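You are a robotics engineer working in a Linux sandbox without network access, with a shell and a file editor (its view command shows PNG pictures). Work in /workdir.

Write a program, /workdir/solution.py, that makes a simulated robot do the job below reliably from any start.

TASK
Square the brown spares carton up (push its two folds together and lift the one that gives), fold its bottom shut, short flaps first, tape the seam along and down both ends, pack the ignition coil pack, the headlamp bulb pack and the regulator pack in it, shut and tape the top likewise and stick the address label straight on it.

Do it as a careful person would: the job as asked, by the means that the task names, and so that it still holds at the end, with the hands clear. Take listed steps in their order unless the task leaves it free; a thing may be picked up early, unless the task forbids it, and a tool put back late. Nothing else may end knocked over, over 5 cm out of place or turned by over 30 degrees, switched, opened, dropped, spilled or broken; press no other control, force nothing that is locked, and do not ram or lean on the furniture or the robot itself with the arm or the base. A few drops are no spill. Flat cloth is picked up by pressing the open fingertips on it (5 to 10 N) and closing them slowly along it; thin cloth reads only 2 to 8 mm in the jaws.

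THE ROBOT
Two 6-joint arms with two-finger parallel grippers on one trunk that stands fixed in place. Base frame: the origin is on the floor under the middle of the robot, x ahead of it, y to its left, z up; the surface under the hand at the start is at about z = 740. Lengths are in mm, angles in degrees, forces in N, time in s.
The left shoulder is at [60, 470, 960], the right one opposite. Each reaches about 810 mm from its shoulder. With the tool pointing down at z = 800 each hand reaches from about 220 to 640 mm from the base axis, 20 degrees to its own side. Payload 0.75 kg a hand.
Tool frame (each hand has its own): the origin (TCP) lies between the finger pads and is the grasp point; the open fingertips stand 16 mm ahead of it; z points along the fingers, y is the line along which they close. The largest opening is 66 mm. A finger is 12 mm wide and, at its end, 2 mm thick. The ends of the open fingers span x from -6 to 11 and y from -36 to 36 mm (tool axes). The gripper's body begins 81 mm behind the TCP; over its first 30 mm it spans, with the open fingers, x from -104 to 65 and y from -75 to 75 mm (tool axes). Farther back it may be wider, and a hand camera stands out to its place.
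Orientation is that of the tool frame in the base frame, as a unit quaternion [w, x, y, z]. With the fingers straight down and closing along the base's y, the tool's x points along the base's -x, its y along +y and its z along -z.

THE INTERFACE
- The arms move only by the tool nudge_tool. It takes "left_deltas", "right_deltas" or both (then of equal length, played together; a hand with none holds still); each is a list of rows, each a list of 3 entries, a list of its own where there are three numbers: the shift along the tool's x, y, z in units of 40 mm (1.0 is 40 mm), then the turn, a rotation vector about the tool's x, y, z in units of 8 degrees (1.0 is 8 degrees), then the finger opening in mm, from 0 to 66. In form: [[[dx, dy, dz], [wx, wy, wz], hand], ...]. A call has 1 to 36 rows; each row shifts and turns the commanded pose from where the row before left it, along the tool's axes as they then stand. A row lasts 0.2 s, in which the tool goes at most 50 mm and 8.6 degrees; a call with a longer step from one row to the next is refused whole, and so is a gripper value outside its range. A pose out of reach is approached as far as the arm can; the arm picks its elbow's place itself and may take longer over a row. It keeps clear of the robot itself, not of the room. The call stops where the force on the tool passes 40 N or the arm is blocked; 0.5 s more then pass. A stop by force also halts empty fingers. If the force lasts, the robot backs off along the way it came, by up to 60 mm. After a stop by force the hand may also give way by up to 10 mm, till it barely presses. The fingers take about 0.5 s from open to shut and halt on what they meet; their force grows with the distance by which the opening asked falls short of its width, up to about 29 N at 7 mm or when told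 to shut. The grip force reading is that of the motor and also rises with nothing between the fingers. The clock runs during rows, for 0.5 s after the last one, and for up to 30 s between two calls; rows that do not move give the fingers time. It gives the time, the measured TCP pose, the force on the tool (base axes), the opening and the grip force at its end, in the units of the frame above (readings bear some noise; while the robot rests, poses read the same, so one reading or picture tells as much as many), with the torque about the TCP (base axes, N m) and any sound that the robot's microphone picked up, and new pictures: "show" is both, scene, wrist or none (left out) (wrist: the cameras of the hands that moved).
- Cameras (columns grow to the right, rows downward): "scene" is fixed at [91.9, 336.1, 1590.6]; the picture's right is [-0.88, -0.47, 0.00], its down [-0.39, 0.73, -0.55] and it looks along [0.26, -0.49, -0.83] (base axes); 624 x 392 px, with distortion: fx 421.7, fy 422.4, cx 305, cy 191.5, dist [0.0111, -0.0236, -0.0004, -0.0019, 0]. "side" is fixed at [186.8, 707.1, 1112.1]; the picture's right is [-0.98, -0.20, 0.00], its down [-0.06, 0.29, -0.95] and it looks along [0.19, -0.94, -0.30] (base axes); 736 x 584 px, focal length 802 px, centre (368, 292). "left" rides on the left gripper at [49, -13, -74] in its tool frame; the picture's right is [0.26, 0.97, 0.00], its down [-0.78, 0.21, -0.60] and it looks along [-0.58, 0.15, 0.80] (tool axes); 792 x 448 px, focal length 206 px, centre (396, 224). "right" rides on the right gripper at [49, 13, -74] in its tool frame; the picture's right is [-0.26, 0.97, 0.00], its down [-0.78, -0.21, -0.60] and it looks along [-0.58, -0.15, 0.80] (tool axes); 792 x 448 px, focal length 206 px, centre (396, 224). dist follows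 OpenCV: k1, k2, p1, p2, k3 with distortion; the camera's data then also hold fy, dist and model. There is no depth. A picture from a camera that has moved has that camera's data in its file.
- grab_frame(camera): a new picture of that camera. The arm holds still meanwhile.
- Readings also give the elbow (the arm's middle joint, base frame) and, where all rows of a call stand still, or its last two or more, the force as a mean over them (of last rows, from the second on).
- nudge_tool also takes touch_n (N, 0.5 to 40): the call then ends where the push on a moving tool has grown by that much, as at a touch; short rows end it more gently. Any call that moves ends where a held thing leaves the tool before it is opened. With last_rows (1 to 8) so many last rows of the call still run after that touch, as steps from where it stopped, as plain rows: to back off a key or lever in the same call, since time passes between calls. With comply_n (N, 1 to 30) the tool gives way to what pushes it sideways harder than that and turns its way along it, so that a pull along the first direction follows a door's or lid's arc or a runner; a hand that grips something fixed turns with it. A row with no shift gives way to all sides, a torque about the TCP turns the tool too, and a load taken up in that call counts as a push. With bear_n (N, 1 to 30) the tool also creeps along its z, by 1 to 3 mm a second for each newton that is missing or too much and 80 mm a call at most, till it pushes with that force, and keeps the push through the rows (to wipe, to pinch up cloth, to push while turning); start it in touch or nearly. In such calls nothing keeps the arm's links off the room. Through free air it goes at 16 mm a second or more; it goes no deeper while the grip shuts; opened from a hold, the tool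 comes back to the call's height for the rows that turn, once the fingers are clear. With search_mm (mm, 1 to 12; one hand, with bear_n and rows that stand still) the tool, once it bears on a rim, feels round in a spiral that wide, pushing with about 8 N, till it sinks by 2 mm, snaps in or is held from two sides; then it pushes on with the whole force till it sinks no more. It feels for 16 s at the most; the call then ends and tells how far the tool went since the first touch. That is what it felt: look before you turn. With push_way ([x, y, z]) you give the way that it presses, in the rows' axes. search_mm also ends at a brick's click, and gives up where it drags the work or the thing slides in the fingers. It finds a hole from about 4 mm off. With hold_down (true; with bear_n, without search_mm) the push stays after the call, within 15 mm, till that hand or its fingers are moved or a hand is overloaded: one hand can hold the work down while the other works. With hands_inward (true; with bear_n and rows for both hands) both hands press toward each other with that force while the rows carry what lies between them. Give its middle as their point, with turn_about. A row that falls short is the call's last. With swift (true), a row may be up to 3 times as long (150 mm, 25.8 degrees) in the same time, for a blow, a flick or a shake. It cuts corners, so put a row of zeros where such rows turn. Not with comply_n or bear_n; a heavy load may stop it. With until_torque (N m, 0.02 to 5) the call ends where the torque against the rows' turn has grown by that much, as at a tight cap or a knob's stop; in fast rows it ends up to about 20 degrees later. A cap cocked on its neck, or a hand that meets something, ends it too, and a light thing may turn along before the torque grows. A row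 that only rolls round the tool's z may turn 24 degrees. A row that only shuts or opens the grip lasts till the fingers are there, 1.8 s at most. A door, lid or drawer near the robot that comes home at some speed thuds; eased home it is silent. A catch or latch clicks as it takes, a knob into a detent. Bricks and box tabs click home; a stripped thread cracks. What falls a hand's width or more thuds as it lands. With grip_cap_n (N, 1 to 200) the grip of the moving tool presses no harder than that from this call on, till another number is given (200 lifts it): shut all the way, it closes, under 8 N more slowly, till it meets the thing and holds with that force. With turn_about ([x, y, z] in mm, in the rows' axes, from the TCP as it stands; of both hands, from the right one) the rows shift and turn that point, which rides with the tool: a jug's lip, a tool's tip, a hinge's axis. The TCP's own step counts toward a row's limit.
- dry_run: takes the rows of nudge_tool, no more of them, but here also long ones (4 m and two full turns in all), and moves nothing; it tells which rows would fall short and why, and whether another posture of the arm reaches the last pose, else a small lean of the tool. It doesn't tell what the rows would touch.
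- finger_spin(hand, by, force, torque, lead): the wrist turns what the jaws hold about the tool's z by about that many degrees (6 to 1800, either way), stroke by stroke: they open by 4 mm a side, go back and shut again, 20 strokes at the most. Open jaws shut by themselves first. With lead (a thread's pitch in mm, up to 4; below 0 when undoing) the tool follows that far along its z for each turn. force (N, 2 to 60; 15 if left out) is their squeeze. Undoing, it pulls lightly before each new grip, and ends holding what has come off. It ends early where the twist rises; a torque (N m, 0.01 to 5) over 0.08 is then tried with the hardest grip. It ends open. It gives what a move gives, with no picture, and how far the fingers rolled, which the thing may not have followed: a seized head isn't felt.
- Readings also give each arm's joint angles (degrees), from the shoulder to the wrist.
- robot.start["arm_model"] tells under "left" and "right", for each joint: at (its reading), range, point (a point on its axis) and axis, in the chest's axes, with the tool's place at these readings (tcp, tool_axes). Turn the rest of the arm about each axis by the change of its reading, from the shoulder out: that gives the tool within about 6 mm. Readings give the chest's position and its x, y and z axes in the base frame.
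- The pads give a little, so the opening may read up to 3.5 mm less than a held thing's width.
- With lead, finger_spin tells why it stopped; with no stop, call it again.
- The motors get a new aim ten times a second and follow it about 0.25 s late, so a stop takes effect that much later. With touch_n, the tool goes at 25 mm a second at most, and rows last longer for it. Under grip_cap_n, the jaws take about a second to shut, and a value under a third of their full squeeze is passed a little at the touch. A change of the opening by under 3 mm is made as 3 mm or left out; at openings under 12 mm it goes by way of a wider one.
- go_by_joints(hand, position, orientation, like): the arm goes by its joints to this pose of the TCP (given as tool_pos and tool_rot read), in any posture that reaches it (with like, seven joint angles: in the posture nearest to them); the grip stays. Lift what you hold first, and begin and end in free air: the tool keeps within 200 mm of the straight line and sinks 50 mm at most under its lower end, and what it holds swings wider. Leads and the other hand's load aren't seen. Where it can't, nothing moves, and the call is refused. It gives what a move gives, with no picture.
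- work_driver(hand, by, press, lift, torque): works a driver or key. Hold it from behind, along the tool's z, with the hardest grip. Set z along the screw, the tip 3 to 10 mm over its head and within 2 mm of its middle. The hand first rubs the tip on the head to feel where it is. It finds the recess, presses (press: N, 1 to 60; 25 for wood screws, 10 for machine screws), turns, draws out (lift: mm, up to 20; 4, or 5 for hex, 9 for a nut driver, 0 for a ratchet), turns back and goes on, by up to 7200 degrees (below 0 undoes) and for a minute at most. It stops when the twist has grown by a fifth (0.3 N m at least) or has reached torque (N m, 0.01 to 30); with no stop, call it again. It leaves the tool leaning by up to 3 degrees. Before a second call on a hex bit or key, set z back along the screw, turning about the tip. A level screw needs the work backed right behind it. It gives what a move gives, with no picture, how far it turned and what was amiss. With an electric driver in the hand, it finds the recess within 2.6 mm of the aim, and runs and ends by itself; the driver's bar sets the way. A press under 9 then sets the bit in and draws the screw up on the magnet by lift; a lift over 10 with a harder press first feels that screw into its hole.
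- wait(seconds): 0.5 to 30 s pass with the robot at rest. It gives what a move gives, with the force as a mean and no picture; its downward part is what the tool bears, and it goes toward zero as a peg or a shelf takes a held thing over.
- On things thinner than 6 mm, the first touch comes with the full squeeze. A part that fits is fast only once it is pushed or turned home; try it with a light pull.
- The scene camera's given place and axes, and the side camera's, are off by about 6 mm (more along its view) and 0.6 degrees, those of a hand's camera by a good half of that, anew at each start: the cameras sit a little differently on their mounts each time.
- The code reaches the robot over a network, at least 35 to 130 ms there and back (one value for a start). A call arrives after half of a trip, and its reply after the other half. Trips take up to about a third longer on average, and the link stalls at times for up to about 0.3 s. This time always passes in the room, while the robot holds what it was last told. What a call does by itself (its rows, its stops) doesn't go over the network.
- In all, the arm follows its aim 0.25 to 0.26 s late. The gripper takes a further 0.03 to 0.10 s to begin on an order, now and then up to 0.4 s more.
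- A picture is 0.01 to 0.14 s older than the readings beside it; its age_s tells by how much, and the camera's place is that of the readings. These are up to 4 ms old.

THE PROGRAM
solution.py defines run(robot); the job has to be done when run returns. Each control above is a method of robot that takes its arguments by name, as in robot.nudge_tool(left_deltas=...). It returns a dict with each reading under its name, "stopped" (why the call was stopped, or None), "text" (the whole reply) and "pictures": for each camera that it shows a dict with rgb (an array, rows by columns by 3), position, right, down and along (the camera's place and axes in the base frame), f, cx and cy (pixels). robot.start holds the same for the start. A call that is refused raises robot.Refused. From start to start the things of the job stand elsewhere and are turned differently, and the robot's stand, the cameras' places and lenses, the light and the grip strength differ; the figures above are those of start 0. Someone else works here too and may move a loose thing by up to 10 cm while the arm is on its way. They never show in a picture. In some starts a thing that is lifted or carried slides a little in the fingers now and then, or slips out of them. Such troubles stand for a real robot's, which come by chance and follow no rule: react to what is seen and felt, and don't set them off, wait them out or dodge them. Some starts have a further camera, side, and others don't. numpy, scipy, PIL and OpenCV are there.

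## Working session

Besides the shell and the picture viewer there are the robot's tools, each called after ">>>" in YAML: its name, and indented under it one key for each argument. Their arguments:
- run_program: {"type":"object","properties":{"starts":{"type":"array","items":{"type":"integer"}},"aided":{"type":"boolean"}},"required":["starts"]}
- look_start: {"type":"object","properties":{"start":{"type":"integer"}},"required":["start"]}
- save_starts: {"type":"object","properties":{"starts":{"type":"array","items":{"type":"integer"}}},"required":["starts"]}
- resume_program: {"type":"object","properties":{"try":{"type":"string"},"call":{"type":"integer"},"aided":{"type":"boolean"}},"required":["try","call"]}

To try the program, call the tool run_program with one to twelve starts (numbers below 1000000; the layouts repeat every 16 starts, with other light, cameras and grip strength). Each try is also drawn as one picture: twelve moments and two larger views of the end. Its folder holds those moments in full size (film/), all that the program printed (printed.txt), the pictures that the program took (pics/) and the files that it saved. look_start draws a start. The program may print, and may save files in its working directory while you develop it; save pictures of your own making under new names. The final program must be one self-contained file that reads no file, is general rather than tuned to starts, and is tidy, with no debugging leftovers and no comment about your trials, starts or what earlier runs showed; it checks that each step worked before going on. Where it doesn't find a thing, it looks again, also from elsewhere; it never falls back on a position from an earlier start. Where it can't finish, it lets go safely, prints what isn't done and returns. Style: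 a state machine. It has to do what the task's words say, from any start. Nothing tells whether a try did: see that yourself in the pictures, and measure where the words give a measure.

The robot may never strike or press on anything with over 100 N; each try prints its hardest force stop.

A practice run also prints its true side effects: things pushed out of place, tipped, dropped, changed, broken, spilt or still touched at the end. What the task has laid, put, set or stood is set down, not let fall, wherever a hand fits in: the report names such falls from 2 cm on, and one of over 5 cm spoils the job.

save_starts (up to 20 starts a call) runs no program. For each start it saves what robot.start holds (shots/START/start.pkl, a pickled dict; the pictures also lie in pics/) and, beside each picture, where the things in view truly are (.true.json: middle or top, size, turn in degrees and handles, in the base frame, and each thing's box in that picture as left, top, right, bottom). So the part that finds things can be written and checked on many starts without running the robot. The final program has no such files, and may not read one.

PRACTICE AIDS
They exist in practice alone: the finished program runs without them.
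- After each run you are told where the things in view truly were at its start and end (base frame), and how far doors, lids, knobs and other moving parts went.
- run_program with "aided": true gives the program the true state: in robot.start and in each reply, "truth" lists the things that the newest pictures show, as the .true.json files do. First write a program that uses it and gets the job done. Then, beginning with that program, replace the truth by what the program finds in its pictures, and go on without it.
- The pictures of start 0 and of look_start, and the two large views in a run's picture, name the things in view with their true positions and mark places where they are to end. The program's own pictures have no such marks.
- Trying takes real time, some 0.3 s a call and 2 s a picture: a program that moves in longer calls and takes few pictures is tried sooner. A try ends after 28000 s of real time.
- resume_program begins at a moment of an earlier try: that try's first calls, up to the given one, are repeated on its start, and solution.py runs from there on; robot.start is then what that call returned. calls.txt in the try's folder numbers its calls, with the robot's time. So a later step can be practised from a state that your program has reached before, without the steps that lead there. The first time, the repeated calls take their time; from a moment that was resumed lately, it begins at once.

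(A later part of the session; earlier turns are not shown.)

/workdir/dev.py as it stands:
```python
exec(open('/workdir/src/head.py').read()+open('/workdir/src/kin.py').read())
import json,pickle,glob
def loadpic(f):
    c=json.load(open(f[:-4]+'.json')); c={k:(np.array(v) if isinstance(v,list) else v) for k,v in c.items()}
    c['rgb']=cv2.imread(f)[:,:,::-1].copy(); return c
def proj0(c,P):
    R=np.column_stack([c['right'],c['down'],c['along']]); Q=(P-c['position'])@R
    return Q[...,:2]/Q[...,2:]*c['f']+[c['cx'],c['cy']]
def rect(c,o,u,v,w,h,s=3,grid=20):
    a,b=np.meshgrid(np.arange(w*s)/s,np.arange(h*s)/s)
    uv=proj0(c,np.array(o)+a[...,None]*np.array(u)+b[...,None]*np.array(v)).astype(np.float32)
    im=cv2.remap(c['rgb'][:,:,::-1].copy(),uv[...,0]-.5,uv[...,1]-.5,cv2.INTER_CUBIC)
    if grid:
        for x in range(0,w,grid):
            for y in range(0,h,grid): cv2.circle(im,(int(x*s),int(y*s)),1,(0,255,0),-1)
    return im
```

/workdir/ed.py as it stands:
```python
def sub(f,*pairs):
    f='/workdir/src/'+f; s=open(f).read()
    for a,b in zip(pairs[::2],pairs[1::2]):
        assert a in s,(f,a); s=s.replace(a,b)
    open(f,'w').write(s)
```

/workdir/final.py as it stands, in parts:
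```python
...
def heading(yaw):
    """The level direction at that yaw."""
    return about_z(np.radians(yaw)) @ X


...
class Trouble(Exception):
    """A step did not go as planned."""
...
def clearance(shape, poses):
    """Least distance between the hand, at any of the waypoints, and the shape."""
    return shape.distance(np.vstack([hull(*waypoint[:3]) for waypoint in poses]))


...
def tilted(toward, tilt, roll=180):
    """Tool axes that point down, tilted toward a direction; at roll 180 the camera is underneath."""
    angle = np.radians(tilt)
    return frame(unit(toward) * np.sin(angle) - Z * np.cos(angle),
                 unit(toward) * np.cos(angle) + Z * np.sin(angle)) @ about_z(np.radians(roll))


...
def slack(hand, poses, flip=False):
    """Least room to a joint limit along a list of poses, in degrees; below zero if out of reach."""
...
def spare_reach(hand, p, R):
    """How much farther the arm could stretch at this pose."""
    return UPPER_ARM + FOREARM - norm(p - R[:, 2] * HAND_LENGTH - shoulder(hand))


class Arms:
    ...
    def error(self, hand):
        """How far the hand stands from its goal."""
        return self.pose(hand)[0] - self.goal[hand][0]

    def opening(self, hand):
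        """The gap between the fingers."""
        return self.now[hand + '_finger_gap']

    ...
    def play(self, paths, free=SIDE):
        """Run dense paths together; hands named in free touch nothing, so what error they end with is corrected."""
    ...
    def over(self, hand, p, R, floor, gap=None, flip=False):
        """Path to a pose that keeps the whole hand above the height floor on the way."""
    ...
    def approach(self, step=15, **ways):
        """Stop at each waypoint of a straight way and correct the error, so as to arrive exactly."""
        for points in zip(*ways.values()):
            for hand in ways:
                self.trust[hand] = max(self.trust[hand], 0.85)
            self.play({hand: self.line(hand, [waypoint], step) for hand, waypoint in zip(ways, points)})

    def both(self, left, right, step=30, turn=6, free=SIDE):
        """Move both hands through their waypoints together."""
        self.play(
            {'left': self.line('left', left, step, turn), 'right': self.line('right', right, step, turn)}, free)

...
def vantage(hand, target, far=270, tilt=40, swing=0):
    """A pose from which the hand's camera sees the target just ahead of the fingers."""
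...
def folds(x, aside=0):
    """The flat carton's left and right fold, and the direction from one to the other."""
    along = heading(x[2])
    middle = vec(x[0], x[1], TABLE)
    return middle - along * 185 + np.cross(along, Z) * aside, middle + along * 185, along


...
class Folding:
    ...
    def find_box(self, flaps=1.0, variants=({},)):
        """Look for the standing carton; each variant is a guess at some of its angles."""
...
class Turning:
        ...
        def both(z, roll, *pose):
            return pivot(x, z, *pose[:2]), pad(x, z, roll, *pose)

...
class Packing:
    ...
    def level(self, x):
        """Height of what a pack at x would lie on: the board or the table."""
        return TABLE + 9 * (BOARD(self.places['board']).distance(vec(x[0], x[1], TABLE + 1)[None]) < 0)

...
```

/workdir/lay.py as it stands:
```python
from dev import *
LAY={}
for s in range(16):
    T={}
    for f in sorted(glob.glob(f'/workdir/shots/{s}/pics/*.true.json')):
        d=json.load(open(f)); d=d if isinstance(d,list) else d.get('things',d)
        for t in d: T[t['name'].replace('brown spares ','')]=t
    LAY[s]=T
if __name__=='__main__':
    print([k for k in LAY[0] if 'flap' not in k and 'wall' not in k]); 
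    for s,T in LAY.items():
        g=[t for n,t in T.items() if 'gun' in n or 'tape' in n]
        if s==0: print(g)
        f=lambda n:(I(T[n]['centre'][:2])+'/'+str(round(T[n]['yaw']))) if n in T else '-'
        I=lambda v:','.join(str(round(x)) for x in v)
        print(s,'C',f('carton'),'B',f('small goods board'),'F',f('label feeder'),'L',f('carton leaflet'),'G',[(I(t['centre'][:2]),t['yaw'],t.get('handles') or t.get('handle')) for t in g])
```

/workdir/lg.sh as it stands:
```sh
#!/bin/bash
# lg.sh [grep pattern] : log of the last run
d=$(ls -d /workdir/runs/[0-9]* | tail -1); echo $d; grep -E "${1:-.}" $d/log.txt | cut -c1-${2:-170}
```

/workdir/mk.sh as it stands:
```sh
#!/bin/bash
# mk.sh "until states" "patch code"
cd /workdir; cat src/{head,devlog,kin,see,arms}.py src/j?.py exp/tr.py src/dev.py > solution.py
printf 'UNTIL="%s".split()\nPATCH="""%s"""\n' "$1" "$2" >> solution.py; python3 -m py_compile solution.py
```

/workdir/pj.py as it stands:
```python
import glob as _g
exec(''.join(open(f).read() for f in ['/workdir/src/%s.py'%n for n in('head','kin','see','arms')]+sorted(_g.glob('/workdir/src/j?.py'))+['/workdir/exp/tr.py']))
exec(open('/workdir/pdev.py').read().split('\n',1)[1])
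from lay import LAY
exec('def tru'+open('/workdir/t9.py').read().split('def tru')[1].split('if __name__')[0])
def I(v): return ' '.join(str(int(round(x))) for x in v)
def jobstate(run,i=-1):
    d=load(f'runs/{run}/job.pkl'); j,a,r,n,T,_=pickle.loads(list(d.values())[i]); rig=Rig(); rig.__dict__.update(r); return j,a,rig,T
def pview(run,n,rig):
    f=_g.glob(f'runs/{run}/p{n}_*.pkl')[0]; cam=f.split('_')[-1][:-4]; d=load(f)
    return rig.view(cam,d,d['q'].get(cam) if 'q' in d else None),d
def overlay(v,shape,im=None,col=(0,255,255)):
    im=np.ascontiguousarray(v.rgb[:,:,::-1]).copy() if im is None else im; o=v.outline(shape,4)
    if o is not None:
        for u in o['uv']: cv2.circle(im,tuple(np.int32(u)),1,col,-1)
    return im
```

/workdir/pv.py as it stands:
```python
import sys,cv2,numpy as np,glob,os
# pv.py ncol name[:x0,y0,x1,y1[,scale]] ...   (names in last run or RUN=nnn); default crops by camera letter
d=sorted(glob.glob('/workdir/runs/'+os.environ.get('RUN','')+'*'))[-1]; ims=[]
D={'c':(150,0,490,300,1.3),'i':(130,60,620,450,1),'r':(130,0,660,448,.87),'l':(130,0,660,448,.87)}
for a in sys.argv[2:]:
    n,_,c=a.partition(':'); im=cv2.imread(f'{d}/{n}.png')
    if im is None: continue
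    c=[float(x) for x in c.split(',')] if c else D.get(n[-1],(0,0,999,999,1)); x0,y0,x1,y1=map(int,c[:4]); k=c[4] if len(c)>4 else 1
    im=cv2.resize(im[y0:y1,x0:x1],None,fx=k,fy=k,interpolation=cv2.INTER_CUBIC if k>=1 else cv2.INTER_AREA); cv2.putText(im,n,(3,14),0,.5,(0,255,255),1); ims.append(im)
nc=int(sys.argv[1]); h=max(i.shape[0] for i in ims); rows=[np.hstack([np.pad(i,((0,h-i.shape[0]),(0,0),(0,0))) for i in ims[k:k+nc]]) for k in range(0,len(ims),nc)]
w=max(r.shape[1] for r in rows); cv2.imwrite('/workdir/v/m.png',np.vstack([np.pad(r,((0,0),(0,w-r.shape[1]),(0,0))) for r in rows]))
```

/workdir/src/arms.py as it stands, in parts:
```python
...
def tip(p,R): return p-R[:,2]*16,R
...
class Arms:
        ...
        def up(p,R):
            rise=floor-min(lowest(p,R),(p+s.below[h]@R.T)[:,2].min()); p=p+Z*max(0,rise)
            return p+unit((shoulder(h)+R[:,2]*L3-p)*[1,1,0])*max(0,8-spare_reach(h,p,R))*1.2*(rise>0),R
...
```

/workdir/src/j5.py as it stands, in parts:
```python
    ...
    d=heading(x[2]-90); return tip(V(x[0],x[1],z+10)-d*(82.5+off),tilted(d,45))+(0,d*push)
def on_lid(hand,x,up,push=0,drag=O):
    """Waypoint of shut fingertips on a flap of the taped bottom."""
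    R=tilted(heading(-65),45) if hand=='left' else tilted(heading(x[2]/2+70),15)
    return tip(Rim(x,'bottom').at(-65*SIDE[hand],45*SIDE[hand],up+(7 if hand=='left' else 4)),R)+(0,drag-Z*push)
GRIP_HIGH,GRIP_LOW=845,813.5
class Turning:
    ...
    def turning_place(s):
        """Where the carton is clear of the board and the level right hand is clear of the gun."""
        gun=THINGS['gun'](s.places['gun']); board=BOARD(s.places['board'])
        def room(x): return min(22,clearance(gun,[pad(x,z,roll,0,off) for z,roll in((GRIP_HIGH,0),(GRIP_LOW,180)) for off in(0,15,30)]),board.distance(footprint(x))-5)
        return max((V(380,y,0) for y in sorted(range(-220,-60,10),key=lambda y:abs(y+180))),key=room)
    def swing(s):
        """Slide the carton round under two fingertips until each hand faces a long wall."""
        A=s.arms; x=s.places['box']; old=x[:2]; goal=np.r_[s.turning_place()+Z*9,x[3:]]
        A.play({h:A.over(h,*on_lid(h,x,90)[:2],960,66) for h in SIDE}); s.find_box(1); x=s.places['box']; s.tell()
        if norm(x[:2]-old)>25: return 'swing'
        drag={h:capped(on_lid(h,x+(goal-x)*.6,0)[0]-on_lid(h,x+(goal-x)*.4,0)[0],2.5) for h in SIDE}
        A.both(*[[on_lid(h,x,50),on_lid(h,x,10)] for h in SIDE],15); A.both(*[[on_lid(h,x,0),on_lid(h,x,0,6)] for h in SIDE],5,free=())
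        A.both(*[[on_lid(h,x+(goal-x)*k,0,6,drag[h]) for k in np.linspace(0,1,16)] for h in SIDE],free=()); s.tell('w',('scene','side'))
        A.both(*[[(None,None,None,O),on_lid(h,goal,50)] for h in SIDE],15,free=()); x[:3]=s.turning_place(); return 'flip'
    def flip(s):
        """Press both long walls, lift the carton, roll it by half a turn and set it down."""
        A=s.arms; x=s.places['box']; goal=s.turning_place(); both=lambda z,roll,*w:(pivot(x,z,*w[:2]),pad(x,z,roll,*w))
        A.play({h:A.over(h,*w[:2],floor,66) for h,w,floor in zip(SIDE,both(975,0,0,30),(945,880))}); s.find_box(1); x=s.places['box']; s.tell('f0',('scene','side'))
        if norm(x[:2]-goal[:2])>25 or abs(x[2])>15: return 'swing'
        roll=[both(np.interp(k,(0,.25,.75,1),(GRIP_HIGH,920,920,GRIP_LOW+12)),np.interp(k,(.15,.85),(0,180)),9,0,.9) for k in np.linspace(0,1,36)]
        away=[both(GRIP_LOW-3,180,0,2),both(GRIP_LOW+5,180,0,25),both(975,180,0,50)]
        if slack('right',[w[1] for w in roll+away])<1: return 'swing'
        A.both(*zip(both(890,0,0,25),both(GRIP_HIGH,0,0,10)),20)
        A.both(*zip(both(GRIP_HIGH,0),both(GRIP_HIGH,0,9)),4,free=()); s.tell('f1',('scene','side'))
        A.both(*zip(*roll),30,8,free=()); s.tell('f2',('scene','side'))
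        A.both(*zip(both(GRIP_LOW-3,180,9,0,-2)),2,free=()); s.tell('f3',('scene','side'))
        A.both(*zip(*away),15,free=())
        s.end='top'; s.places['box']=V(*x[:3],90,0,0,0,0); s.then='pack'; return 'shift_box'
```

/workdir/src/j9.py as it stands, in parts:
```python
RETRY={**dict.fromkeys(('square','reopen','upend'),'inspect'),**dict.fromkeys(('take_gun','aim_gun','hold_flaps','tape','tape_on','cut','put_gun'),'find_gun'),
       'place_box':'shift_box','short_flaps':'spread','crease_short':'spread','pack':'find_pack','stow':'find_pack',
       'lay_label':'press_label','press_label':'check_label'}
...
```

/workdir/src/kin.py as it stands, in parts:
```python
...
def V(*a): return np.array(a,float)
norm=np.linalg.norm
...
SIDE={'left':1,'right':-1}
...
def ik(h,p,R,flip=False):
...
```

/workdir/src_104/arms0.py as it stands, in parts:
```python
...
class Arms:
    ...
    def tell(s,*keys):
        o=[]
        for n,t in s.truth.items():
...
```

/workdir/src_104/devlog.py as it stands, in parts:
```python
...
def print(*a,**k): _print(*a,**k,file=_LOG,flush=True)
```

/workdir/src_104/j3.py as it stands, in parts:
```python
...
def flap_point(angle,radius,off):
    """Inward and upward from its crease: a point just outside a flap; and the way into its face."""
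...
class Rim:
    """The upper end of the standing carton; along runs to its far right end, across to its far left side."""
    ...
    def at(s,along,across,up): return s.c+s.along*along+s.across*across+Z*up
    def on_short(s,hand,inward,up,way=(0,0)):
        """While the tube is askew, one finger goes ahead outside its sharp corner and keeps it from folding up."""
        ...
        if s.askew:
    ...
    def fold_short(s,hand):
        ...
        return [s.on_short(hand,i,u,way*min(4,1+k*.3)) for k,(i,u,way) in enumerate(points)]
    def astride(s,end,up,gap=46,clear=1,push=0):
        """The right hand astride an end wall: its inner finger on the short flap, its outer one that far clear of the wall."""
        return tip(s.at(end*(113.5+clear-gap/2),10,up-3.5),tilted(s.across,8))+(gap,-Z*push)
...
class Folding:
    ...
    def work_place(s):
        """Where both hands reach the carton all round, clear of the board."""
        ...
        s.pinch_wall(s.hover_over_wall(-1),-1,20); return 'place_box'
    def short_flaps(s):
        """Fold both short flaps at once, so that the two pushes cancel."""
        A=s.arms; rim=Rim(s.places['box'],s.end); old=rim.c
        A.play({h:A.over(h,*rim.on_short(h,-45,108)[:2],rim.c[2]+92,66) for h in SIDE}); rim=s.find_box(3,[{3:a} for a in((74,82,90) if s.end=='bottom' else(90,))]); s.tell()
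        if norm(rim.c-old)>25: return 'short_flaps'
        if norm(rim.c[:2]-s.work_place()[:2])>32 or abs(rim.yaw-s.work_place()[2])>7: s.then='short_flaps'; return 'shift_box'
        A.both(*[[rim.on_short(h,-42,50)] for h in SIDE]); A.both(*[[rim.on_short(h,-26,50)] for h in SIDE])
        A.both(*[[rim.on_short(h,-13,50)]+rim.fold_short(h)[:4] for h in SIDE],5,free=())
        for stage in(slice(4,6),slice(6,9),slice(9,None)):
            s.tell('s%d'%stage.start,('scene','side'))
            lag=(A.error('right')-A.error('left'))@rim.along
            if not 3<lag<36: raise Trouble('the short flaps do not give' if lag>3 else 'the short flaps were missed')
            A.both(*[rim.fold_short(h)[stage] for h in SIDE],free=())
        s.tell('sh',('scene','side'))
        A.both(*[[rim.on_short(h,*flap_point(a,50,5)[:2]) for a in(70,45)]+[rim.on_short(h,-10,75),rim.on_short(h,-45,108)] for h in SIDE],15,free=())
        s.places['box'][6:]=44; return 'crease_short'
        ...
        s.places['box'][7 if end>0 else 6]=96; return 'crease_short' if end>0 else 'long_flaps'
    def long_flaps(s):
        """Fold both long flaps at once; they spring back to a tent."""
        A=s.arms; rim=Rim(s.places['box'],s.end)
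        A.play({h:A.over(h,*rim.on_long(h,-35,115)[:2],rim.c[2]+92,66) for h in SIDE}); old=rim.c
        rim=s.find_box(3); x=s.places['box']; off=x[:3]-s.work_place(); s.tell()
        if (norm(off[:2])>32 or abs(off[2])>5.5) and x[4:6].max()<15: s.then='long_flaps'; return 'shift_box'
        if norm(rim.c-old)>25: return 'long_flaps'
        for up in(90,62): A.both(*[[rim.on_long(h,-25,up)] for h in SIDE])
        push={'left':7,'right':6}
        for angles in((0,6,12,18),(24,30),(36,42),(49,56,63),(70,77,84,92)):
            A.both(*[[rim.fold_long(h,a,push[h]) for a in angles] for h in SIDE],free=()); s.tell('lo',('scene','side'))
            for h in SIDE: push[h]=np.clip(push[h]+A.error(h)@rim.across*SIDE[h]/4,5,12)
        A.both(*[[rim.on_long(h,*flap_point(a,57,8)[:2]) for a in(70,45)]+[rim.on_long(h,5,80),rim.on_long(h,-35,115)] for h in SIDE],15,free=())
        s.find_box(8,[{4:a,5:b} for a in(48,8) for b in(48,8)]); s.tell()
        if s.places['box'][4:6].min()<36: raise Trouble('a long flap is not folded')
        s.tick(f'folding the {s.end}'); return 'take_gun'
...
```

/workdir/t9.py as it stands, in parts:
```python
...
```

>>> resume_program:
  try: "112_start37"
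  call: 100
  aided: true

```text
start 37: the program ran to its end; ended at 262 s after 20 calls; force stops 0; side effects: none; picture: runs/115_start37/film.png
truly, at the start (base frame, mm): brown spares carton middle [457.0, -121.0, 742.0], turned -85.0 degrees; ignition coil pack middle [398.0, 261.0, 770.0], turned -96.0 degrees; brown spares carton inside top [413.0, -125.0, 818.0], turned -85.0 degrees; headlamp bulb pack middle [342.0, 158.0, 771.0], turned -96.0 degrees; regulator pack middle [431.0, 149.0, 767.0], turned -96.0 degrees; address label middle [582.0, 211.0, 815.0], turned -98.0 degrees; small goods board middle [391.0, 193.0, 744.0], turned -96.0 degrees; brown spares carton left bottom flap middle [369.0, -94.0, 748.0], turned to 0.0 degrees (shut 90.0, open 0.0); brown spares carton front bottom flap middle [369.0, -129.0, 742.0], turned to 0.0 degrees (shut 90.0, open 0.0); brown spares carton left wall middle [454.0, -86.0, 748.0], turned to 2.0 degrees (shut 90.0, open 0.0); brown spares carton back bottom flap middle [382.0, -279.0, 751.0], turned to 0.0 degrees (shut 90.0, open 0.0); label feeder middle [608.0, 207.0, 777.0], turned -98.0 degrees; brown spares carton back wall middle [471.0, -271.0, 751.0], turned to 178.0 degrees (shut 90.0, open 0.0); brown spares carton left top flap middle [539.0, -79.0, 748.0], turned to 0.0 degrees (shut 90.0, open 0.0); brown spares carton front top flap middle [546.0, -113.0, 742.0], turned to 0.0 degrees (shut 90.0, open 0.0); brown spares carton back top flap middle [559.0, -262.0, 751.0], turned to 0.0 degrees (shut 90.0, open 0.0)
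truly, at the end (base frame, mm): brown spares carton middle [344.0, -275.0, 866.0], turned -35.0 degrees; ignition coil pack middle [398.0, 261.0, 770.0], turned -96.0 degrees; brown spares carton inside top [389.0, -213.0, 911.0], turned -35.0 degrees; headlamp bulb pack middle [342.0, 158.0, 771.0], turned -96.0 degrees; regulator pack middle [431.0, 149.0, 767.0], turned -96.0 degrees; address label middle [582.0, 211.0, 815.0], turned -98.0 degrees; brown spares carton right bottom flap middle [464.0, -265.0, 944.0], turned to 36.8 degrees (shut 90.0, open 0.0); brown spares carton left bottom flap middle [303.0, -152.0, 951.0], turned to 5.5 degrees (shut 90.0, open 0.0); brown spares carton back bottom flap middle [437.0, -154.0, 955.0], turned to 0.8 degrees (shut 90.0, open 0.0); brown spares carton right wall middle [482.0, -279.0, 866.0], turned to 87.9 degrees (shut 90.0, open 0.0); brown spares carton front bottom flap middle [344.0, -276.0, 955.0], turned to -1.5 degrees (shut 90.0, open 0.0); brown spares carton left wall middle [300.0, -149.0, 866.0], turned to 87.9 degrees (shut 90.0, open 0.0); brown spares carton back wall middle [438.0, -153.0, 866.0], turned to 92.1 degrees (shut 90.0, open 0.0); brown spares carton right top flap middle [482.0, -279.0, 782.0], turned to -0.0 degrees (shut 90.0, open 0.0); brown spares carton left top flap middle [300.0, -149.0, 782.0], turned to 0.0 degrees (shut 90.0, open 0.0); brown spares carton back top flap middle [438.0, -153.0, 778.0], turned to 0.3 degrees (shut 90.0, open 0.0)
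truly, parts that move: brown spares carton left bottom flap turns from 90 (shut) to 0 (open) degrees: 0 at the start, 0 to 17.6 on the way, 5.5 at the end; brown spares carton front bottom flap turns from 90 (shut) to 0 (open) degrees: 0 at the start, -3.1 to 0.3 on the way, -1.5 at the end; brown spares carton left wall turns from 90 (shut) to 0 (open) degrees: 2 at the start, 2 to 135 on the way, 87.9 at the end; brown spares carton back bottom flap turns from 90 (shut) to 0 (open) degrees: 0 at the start, -8.3 to 2.1 on the way, 0.8 at the end; brown spares carton back wall turns from 90 (shut) to 0 (open) degrees: 178 at the start, 45 to 178 on the way, 92.1 at the end; brown spares carton left top flap turns from 90 (shut) to 0 (open) degrees: 0 at the start, 0 to 0 on the way, 0 at the end; brown spares carton front top flap turns from 90 (shut) to 0 (open) degrees: 0 at the start, 0 to 2.6 on the way, 1.1 at the end; brown spares carton back top flap turns from 90 (shut) to 0 (open) degrees: 0 at the start, 0 to 1.5 on the way, 0.3 at the end
```

```bash
cd /workdir && ./lg.sh . 200; python3 pv.py 4 s4c s6c s9c shc s4i s6i
```

```text
/workdir/runs/115_start37
resumed (np.float64(0.20000000000004547), '/workdir/runs/112_start37/job.pkl')
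== short_flaps call 100 t=240 real=0
   found 104 [360.6, -172.5, -46.6, 79.4, 3.4, 1.0, 0.9, -3.3] [0.8 0.8] 0.56
   T  c 360 -171 866 l -46/0 hz -1.00 th 80 B 0/0/0/0 T 1/0/0/0 | l e -2 3 -2 f 0 0 -2 g66 r e 0 1 -2 f 0 -1 0 g66
   T s4 c 357 -176 866 l -43/-0 hz -1.00 th 85 B 0/0/14/14 T 1/0/0/0 | l e -7 -4 -1 f 3 -1 0 g66 r e 5 -10 -2 f -3 4 -2 g66
   T s6 c 362 -180 866 l -42/0 hz -1.00 th 90 B 0/1/18/31 T 1/-/0/0 | l e -10 -2 -8 f 4 -2 1 g66 r e 6 -11 -2 f -3 5 -3 g66
   T s9 c 368 -190 866 l -40/-0 hz -1.00 th 95 B -3/1/17/53 T -/0/0/0 | l e -19 -6 -6 f 8 -6 -1 g65 r e 9 -13 -1 f -4 6 -6 g66
   T sh c 391 -214 866 l -35/-0 hz -1.00 th 88 B -2/1/6/60 T -/0/0/0 | l e 3 3 -13 f -2 2 2 g66 r e -2 0 1 f 0 0 -3 g66
== crease_short call 120 t=262 real=32
== end call 120 t=262 real=32
```

View /workdir/v/m.png

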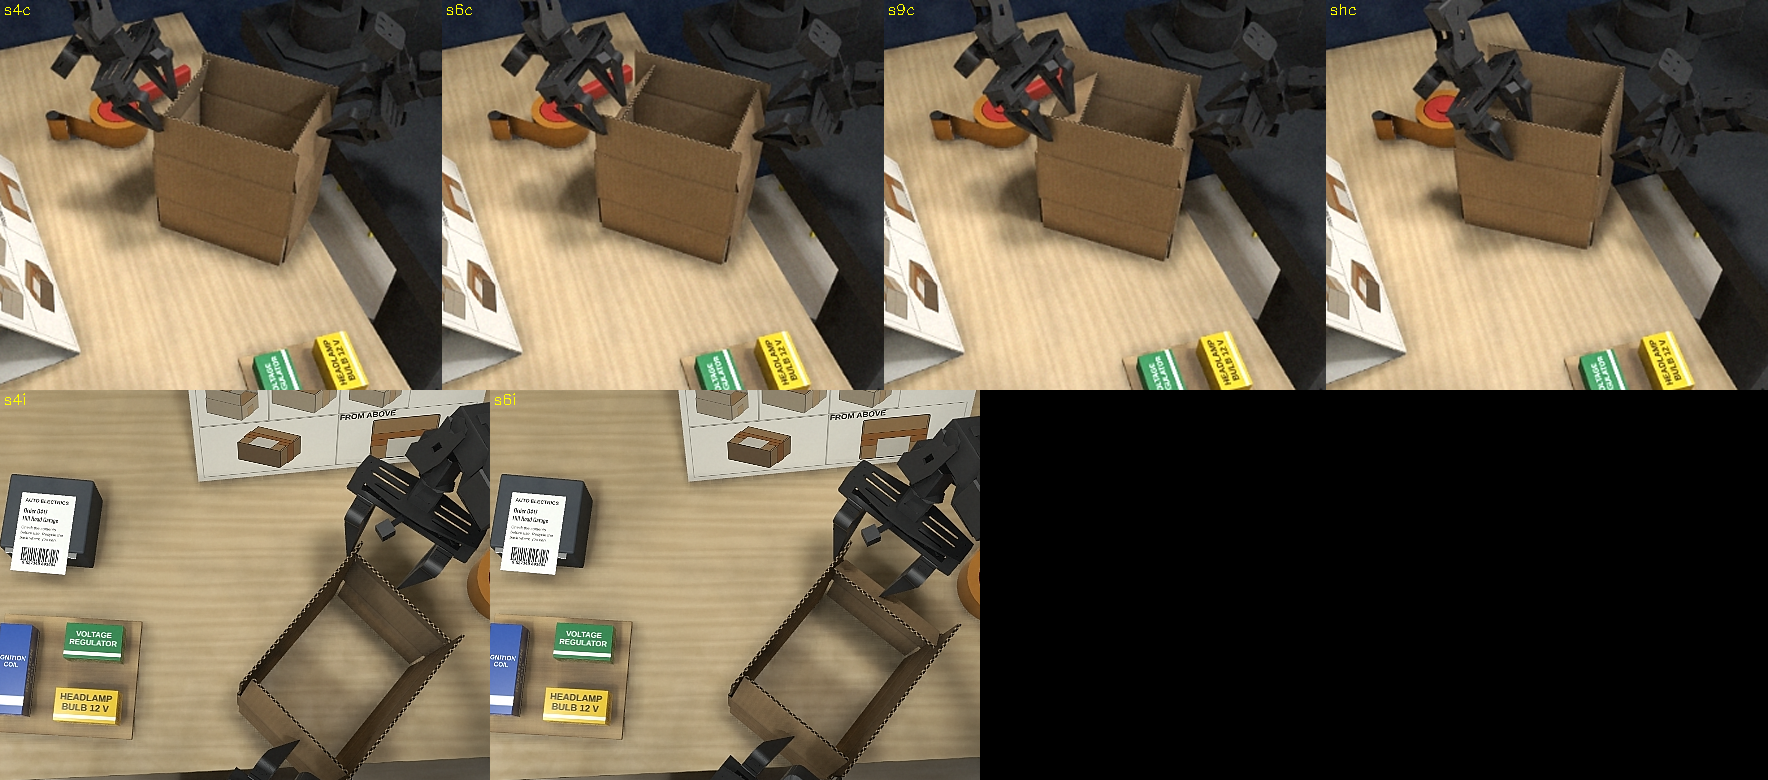

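```bash
cd /workdir && cat > o25.py <<'EOF'
from pj import *
def grip(h,x,al,hd,tilt,roll,up=0,off=0):
    rim=Rim(x,'bottom'); d=-rim.across*SIDE[h]
    return tip(rim.at(al,0,up-22)-d*(82.5+off),tilted(heading(x[2]-SIDE[h]*hd),tilt,roll))
starts=[V(366,-182,-45.5),V(345,-252,-50),V(390,-200,-40),V(350,-165,-51),V(385,-165,-51)]; goals=[V(380,y,3) for y in(-220,-180,-70)]
for h,opts in(('left',[(al,hd,t,180) for al in(-60,-40) for hd in(55,70,90) for t in(40,50)]),('right',[(al,90,t,r) for al in(-60,-40) for t in(30,40) for r in(180,0)])):
    for o in opts:
        res=[]
        for x in starts:
            path=lambda g:[grip(h,x,*o,70,20)]+[grip(h,x+(g-x)*k,*o) for k in np.linspace(0,1,12)]+[grip(h,g,*o,60,20)]
            res.append((min(slack(h,path(g)) for g in goals),min(spare_reach(h,*w) for g in goals for w in path(g))))
        print(h,o,I([r[0] for r in res]),'|',I([r[1] for r in res]))
EOF
python3 o25.py
```

```text
left (-60, 55, 40, 180) 26 -99 23 27 21 | 39 -15 30 42 18
left (-60, 55, 50, 180) -50 13 26 28 23 | 62 7 55 62 37
left (-60, 70, 40, 180) 17 -99 12 18 -99 | 9 -46 2 10 -15
left (-60, 70, 50, 180) 19 -99 17 19 -99 | 25 -30 20 22 -3
left (-60, 90, 40, 180) -99 -99 -99 -99 -99 | -36 -91 -43 -37 -61
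left (-60, 90, 50, 180) -99 -99 -99 -99 -99 | -31 -86 -35 -33 -59
left (-40, 55, 40, 180) 21 -99 17 22 -99 | 20 -34 11 23 -1
left (-40, 55, 50, 180) 24 -99 21 24 18 | 43 -12 35 43 18
left (-40, 70, 40, 180) -99 -99 -99 -99 -99 | -10 -65 -18 -9 -34
left (-40, 70, 50, 180) 12 -99 7 11 -99 | 5 -50 0 3 -22
left (-40, 90, 40, 180) -99 -99 -99 -99 -99 | -56 -111 -62 -56 -80
left (-40, 90, 50, 180) -99 -99 -99 -99 -99 | -50 -105 -54 -53 -78
right (-60, 90, 30, 180) 35 27 36 35 37 | 230 230 230 230 230
right (-60, 90, 30, 0) -50 -50 3 -50 -50 | 230 230 230 230 230
right (-60, 90, 40, 180) 28 19 29 27 30 | 253 253 253 253 253
right (-60, 90, 40, 0) -50 -50 8 -50 -50 | 253 253 253 253 253
right (-40, 90, 30, 180) 36 27 38 36 39 | 215 215 215 215 215
right (-40, 90, 30, 0) -50 -50 11 -50 -50 | 215 215 215 215 215
right (-40, 90, 40, 180) 29 19 30 28 32 | 237 237 237 237 237
right (-40, 90, 40, 0) -50 -50 20 -50 -50 | 237 237 237 237 237
```

```bash
cd /workdir && python3 - <<'EOF'
from ed import sub
s=open('src/j5.py').read()
a=s.index('def on_lid'); b=s.index('GRIP_HIGH,GRIP_LOW')
s=s[:a]+'''def on_side(hand,x,push=0,off=0,up=0):
    """Waypoint of a hand high on its long wall of the taped carton: the left one shut, the right one open."""
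    rim=Rim(x,'bottom'); d=-rim.across*SIDE[hand]; R=tilted(heading(x[2]/2-62),42) if hand=='left' else tilted(d,35)
    return tip(rim.at(-62,0,up-24)-d*(83.5+off),R)+(0 if hand=='left' else 66,d*push)
'''+s[b:]
a=s.index('    def swing'); b=s.index('    def flip')
s=s[:a]+'''    def swing(s):
        """Take the carton between both hands and slide it round until each of them faces a long wall squarely."""
        A=s.arms; x=s.places['box']; old=x[:2]; goal=np.r_[s.turning_place()+Z*3,x[3:]]
        A.play({h:A.over(h,*on_side(h,x,0,15,100)[:2],960,66) for h in SIDE}); s.find_box(1); x=s.places['box']; s.tell()
        if norm(x[:2]-old)>25: return 'swing'
        A.both(*[[on_side(h,x,0,15,65)] for h in SIDE]); A.both(*[[on_side(h,x,0,15,35),on_side(h,x,0,15)] for h in SIDE],15)
        A.both(*[[on_side(h,x),on_side(h,x,5)] for h in SIDE],4,free=()); s.tell('w0',('scene','side'))
        A.both(*[[on_side(h,x+(goal-x)*k,5) for k in np.linspace(0,1,16)] for h in SIDE],free=()); s.tell('w',('scene','side'))
        A.both(*[[on_side(h,goal),on_side(h,goal,0,15),on_side(h,goal,0,15,75)] for h in SIDE],12,free=()); x[:3]=s.turning_place(); return 'flip'
'''+s[b:]
open('src/j5.py','w').write(s)
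EOF
cat > o25.py <<'EOF'
from pj import *
starts=[V(366,-182,-45.5),V(345,-252,-50),V(390,-200,-40),V(350,-165,-51),V(385,-165,-51),V(380,-270,-45),V(420,-230,-45),V(320,-130,-45)]; goals=[V(380,y,3) for y in(-220,-180,-70)]
for h in SIDE:
    res=[]
    for x in starts:
        path=lambda g:[on_side(h,x,0,15,100)]+[on_side(h,x+(g-x)*k) for k in np.linspace(0,1,16)]+[on_side(h,g,0,15,75)]
        res.append((min(slack(h,path(g)) for g in goals),min(spare_reach(h,*w[:2]) for g in goals for w in path(g)),min(abs(q[4]) for g in goals for w in path(g) if (q:=ik(h,*w[:2])) is not None),min(clearance(STAND,path(g)) for g in goals)))
    print(h,*[I([r[i] for r in res]) for i in range(4)],sep=' | ')
EOF
python3 o25.py
```

```text
left | 31 20 29 31 30 -99 -99 31 | 63 12 47 72 50 -11 -4 75 | 11 11 11 11 11 11 11 11 | 75 75 75 75 75 75 75 75
right | 31 23 32 30 33 24 33 31 | 235 235 235 235 235 235 235 235 | 14 15 14 14 14 17 15 14 | 54 54 57 54 54 54 68 54
```

```bash
cd /workdir && python3 - <<'EOF'
from ed import sub
sub('j5.py',"heading(x[2]/2-62),42)","heading(x[2]/2.5-60),42)","rim.at(-62,0,up-24)","rim.at(-72-10*SIDE[hand],0,up-24)")
s=open('src/j3.py').read()
a=s.index('    def short_flaps'); b=s.index('    def long_flaps')
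s=s[:a]+'''    def misplaced(s,most_turn):
        off=s.places['box'][:3]-s.work_place(); return norm(off[:2])>32 or abs(off[2])>most_turn
    def short_flaps(s):
        """Fold both short flaps at once, so that the two pushes cancel; a hand whose flap is folded backs its wall instead."""
        A=s.arms; rim=Rim(s.places['box'],s.end); old=rim.c; s.then='short_flaps'
        if s.misplaced(7): return 'shift_box'
        A.play({h:A.over(h,*rim.on_short(h,-45,108)[:2],rim.c[2]+92,66) for h in SIDE}); rim=s.find_box(3,[{3:a} for a in((74,82,90) if s.end=='bottom' else(90,))]); s.tell()
        if norm(rim.c-old)>25 or s.misplaced(7): return 'short_flaps'
        folded=dict(zip(SIDE,s.places['box'][6:]>28)); ways={h:rim.back_short(h) if folded[h] else rim.fold_short(h) for h in SIDE}; up={h:-8 if folded[h] else 50 for h in SIDE}
        if all(folded.values()): return 'crease_short'
        A.both(*[[rim.on_short(h,-42,up[h])] for h in SIDE]); A.both(*[[rim.on_short(h,-26,up[h])] for h in SIDE])
        A.both(*[[rim.on_short(h,-13,up[h])]+ways[h][:4] for h in SIDE],5,free=())
        for stage in(slice(4,6),slice(6,9),slice(9,None)):
            s.tell('s%d'%stage.start,('scene','side'))
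            lag=(A.error('right')-A.error('left'))@rim.along
            if not 3<lag<36: raise Trouble('the short flaps do not give' if lag>3 else 'the short flaps were missed')
            A.both(*[ways[h][stage] for h in SIDE],free=())
        s.tell('sh',('scene','side'))
        back=lambda h:[(-8,-8),(-30,0),(-45,50)] if folded[h] else[flap_point(a,50,5)[:2] for a in(70,45)]+[(-10,75)]
        A.both(*[[rim.on_short(h,*w) for w in back(h)+[(-45,108)]] for h in SIDE],15,free=())
        guesses=[(x,) if x>28 else(44,5) for x in s.places['box'][6:]]
        s.find_box(5,[{3:87,6:a,7:b} for a in guesses[0] for b in guesses[1]]); s.tell()
        if s.places['box'][6:].min()<28: raise Trouble('a short flap is not folded')
        return 'crease_short'
    def crease_short(s):
        """Pinch a short flap against its wall, so that it springs back only to level."""
        A=s.arms; h='right'; end=1 if s.places['box'][7]<75 else -1; rim=Rim(s.places['box'],s.end); old=rim.c; at=lambda *w:rim.astride(end,*w); clear=11+3*s.failures['crease_short']
        A.play({h:A.over(h,*at(90,46,clear)[:2],rim.c[2]+85,46),'left':A.over('left',*vantage('left',rim.c,430),rim.c[2]+100)})
        rim=s.find_box(3,[{3:82},{3:90}]); s.tell()
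        if norm(rim.c-old)>25: return 'crease_short'
        A.approach(right=[at(70,46,clear),at(48,46,clear)])
        for way in([at(-6,46,clear,3),at(-18,46,clear,3)],[at(-22,46,2,3),at(-34,46,1,3)]):
            A.path(h,way,6,free=()); s.tell()
            if A.error(h)[2]>11: raise Trouble('the fingers do not get down beside the end wall')
        with suppress(Dropped): A.path(h,[at(-34,gap,1,1) for gap in range(41,10,-5)],free=())
        A.grip(h,0,20); layers=A.opening(h)/3.5; s.tell(f'd{end}',('scene','side'))
        with suppress(Dropped): A.path(h,[at(-34,gap,1,1) for gap in range(16,47,5)],free=())
        A.path(h,[at(-6,46,3),at(95,46,9)],12,free=()); s.tell()
        if not 1.5<layers<3: raise Trouble('the short flap was not pinched')
        s.places['box'][7 if end>0 else 6]=96; return 'crease_short' if s.places['box'][6]<75 else 'long_flaps'
'''+s[b:]
open('src/j3.py','w').write(s)
sub('j3.py',"    def astride(s,end","""    def back_short(s,hand):
        \"\"\"A hand's waypoints for backing its end wall while the other hand folds.\"\"\"
        return [s.on_short(hand,-4,-8,(min(4,1+k*.3),-1)) for k in range(14)]
    def astride(s,end""",
"rim=s.find_box(3); x=s.places['box']; off=x[:3]-s.work_place(); s.tell()\n        if (norm(off[:2])>32 or abs(off[2])>5.5) and x[4:6].max()<15:","rim=s.find_box(3); s.tell()\n        if s.misplaced(5.5) and s.places['box'][4:6].max()<15:")
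sub('j9.py',"'crease_short':'spread',","")
EOF
python3 o25.py; grep -n "def spread" -A8 src/j3.py | cut -c1-120 | head -5; grep -B1 -A8 -m1 "== short_flaps" runs/112_start43/log.txt | cut -c1-120; for d in runs/112_*; do grep -h -A1 "== short_flaps\|== crease_short" $d/log.txt | grep found | sed -E 's/.*\[([-0-9.]+), ([-0-9.]+), ([-0-9.]+), .*\] \[.*\] (.*)/\1,\2,\3:\4/; s/\.[0-9],/,/g' | tr '\n' ' ' | cut -c1-140; echo; done
```

```text
left | 32 27 32 32 32 20 23 32 | 80 38 71 80 79 14 23 80 | 11 12 12 11 11 12 12 11 | 70 70 70 70 70 70 70 70
right | 31 23 32 30 33 24 33 31 | 235 235 235 235 235 235 235 235 | 14 15 14 14 14 17 15 14 | 54 54 57 54 54 54 68 54
63:    def spread(s):
64-        """Pinch a long wall through its flap and lean outward, so that this flap is out of the short flaps' way."""
65-        A=s.arms; h='right'
66-        for side in(1,-1) if s.failed=='short_flaps' else(1,):
67-            rim=s.hover_over_wall(side); s.pinch_wall(rim,side,10)
== place_box call 45 t=123 real=199
== short_flaps call 48 t=130 real=208
   found 52 [353.9, -171.8, -47.2, 79.9, 0.3, -3.9, 3.8, 3.0] [0.8 0.8] 0.54
short_flaps: the short flaps do not give
== recover call 57 t=145 real=230
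== spread call 60 t=150 real=238
   found 64 [344.8, -179.8, -44.0, 69.7, -0.7, -11.3, 10.9, 15.7] [1. 1.] 0.52
   found 75 [345.8, -180.0, -44.3, 69.4, 0.1, -7.7, 9.9, 18.2] [0.9 1. ] 0.49
== short_flaps call 82 t=188 real=286
   found 86 [338.7, -183.9, -44.8, 72.3, -0.0, -7.7, 11.9, 17.4] [0.8 0.8] 0.58
361,-171,-47.0:0.62 367,-178,-46.1:0.55 364,-184,-42.2:0.4 377,-182,-46.0:0.47 377,-179,-45.8:0.58 378,-180,-46.1:0.53 

361,-171,-45.8:0.55 356,-166,-44.9:0.49 352,-171,-41.6:0.42 

362,-176,-46.8:0.56 363,-177,-45.3:0.52 360,-187,-42.0:0.43 377,-178,-43.4:0.53 376,-175,-43.4:0.6 373,-175,-43.7:0.64 

356,-176,-47.0:0.52 354,-174,-48.5:0.5 355,-180,-45.2:0.42 378,-185,-45.1:0.47 377,-183,-45.5:0.59 373,-178,-46.0:0.59 

359,-165,-46.7:0.48 365,-169,-45.3:0.51 360,-178,-42.1:0.5 383,-176,-46.3:0.54 382,-173,-46.2:0.48 382,-172,-46.7:0.62 

361,-172,-46.9:0.56 395,-215,-36.8:0.49 394,-214,-36.6:0.42 391,-223,-33.0:0.41 

351,-165,-47.2:0.56 348,-161,-46.3:0.49 344,-164,-43.6:0.42 374,-181,-46.7:0.54 374,-180,-47.3:0.55 374,-179,-47.6:0.57 

359,-173,-47.1:0.59 354,-170,-47.5:0.51 354,-179,-43.6:0.38 372,-189,-47.5:0.47 371,-186,-47.6:0.6 370,-186,-48.0:0.63 

355,-179,-45.8:0.63 348,-176,-46.5:0.48 347,-182,-43.3:0.52 347,-189,-43.3:0.59 331,-194,-45.9:0.6 357,-184,-45.1:0.64 344,-190,-47.9:0.61 3

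360,-177,-45.6:0.49 364,-185,-45.7:0.49 361,-193,-41.1:0.44 374,-190,-46.0:0.55 373,-188,-46.1:0.53 372,-189,-46.6:0.62 

350,-217,-46.8:0.63 346,-213,-45.6:0.48 342,-216,-42.4:0.36 366,-225,-46.0:0.55 367,-223,-46.4:0.59 367,-225,-46.9:0.54 

353,-171,-47.2:0.54 338,-183,-44.8:0.58 344,-193,-47.1:0.55 344,-200,-44.2:0.49 
```

```bash
cd /workdir && ./mk.sh "take_gun" "AIDED=True"
```

```text
(no output)
```

>>> resume_program:
  try: "112_start37"
  call: 100
  aided: true

```text
start 37: the program ran to its end; ended at 470 s after 214 calls; force stops 0; side effects: none; picture: runs/116_start37/film.png
truly, at the start (base frame, mm): brown spares carton middle [457.0, -121.0, 742.0], turned -85.0 degrees; ignition coil pack middle [398.0, 261.0, 770.0], turned -96.0 degrees; brown spares carton inside top [413.0, -125.0, 818.0], turned -85.0 degrees; headlamp bulb pack middle [342.0, 158.0, 771.0], turned -96.0 degrees; regulator pack middle [431.0, 149.0, 767.0], turned -96.0 degrees; address label middle [582.0, 211.0, 815.0], turned -98.0 degrees; small goods board middle [391.0, 193.0, 744.0], turned -96.0 degrees; brown spares carton left bottom flap middle [369.0, -94.0, 748.0], turned to 0.0 degrees (shut 90.0, open 0.0); brown spares carton front bottom flap middle [369.0, -129.0, 742.0], turned to 0.0 degrees (shut 90.0, open 0.0); brown spares carton left wall middle [454.0, -86.0, 748.0], turned to 2.0 degrees (shut 90.0, open 0.0); brown spares carton back bottom flap middle [382.0, -279.0, 751.0], turned to 0.0 degrees (shut 90.0, open 0.0); label feeder middle [608.0, 207.0, 777.0], turned -98.0 degrees; brown spares carton back wall middle [471.0, -271.0, 751.0], turned to 178.0 degrees (shut 90.0, open 0.0); brown spares carton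 left top flap middle [539.0, -79.0, 748.0], turned to 0.0 degrees (shut 90.0, open 0.0); brown spares carton front top flap middle [546.0, -113.0, 742.0], turned to 0.0 degrees (shut 90.0, open 0.0); brown spares carton back top flap middle [559.0, -262.0, 751.0], turned to 0.0 degrees (shut 90.0, open 0.0)
truly, at the end (base frame, mm): brown spares carton middle [297.0, -258.0, 866.0], turned -40.0 degrees; ignition coil pack middle [398.0, 261.0, 770.0], turned -96.0 degrees; brown spares carton inside top [346.0, -199.0, 911.0], turned -40.0 degrees; headlamp bulb pack middle [342.0, 158.0, 771.0], turned -96.0 degrees; regulator pack middle [431.0, 149.0, 767.0], turned -96.0 degrees; address label middle [582.0, 211.0, 815.0], turned -98.0 degrees; brown spares carton front bottom flap middle [296.0, -258.0, 955.0], turned to -0.5 degrees (shut 90.0, open 0.0); brown spares carton right bottom flap middle [421.0, -260.0, 944.0], turned to 36.8 degrees (shut 90.0, open 0.0); brown spares carton right wall middle [437.0, -276.0, 866.0], turned to 84.1 degrees (shut 90.0, open 0.0); brown spares carton left bottom flap middle [277.0, -143.0, 948.0], turned to 22.7 degrees (shut 90.0, open 0.0); brown spares carton front top flap middle [297.0, -257.0, 778.0], turned to 1.0 degrees (shut 90.0, open 0.0); red tape gun middle [459.0, -469.0, 769.0], turned 19.0 degrees; brown spares carton back bottom flap middle [407.0, -150.0, 955.0], turned to -1.4 degrees (shut 90.0, open 0.0); brown spares carton right top flap middle [437.0, -277.0, 782.0], turned to -0.0 degrees (shut 90.0, open 0.0); brown spares carton left wall middle [266.0, -132.0, 866.0], turned to 84.1 degrees (shut 90.0, open 0.0); brown spares carton back wall middle [407.0, -151.0, 866.0], turned to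 95.9 degrees (shut 90.0, open 0.0)
truly, parts that move: brown spares carton left bottom flap turns from 90 (shut) to 0 (open) degrees: 0 at the start, 0 to 47.8 on the way, 22.7 at the end; brown spares carton front bottom flap turns from 90 (shut) to 0 (open) degrees: 0 at the start, -4.1 to 0.3 on the way, -0.5 at the end; brown spares carton left wall turns from 90 (shut) to 0 (open) degrees: 2 at the start, 2 to 96 on the way, 84.1 at the end; brown spares carton back bottom flap turns from 90 (shut) to 0 (open) degrees: 0 at the start, -3.3 to 1.4 on the way, -1.4 at the end; brown spares carton back wall turns from 90 (shut) to 0 (open) degrees: 178 at the start, 84 to 178 on the way, 95.9 at the end; brown spares carton left top flap turns from 90 (shut) to 0 (open) degrees: 0 at the start, 0 to 0 on the way, 0 at the end; brown spares carton front top flap turns from 90 (shut) to 0 (open) degrees: 0 at the start, -1 to 1.2 on the way, 1 at the end; brown spares carton back top flap turns from 90 (shut) to 0 (open) degrees: 0 at the start, -0.8 to 1.6 on the way, 0.1 at the end
```

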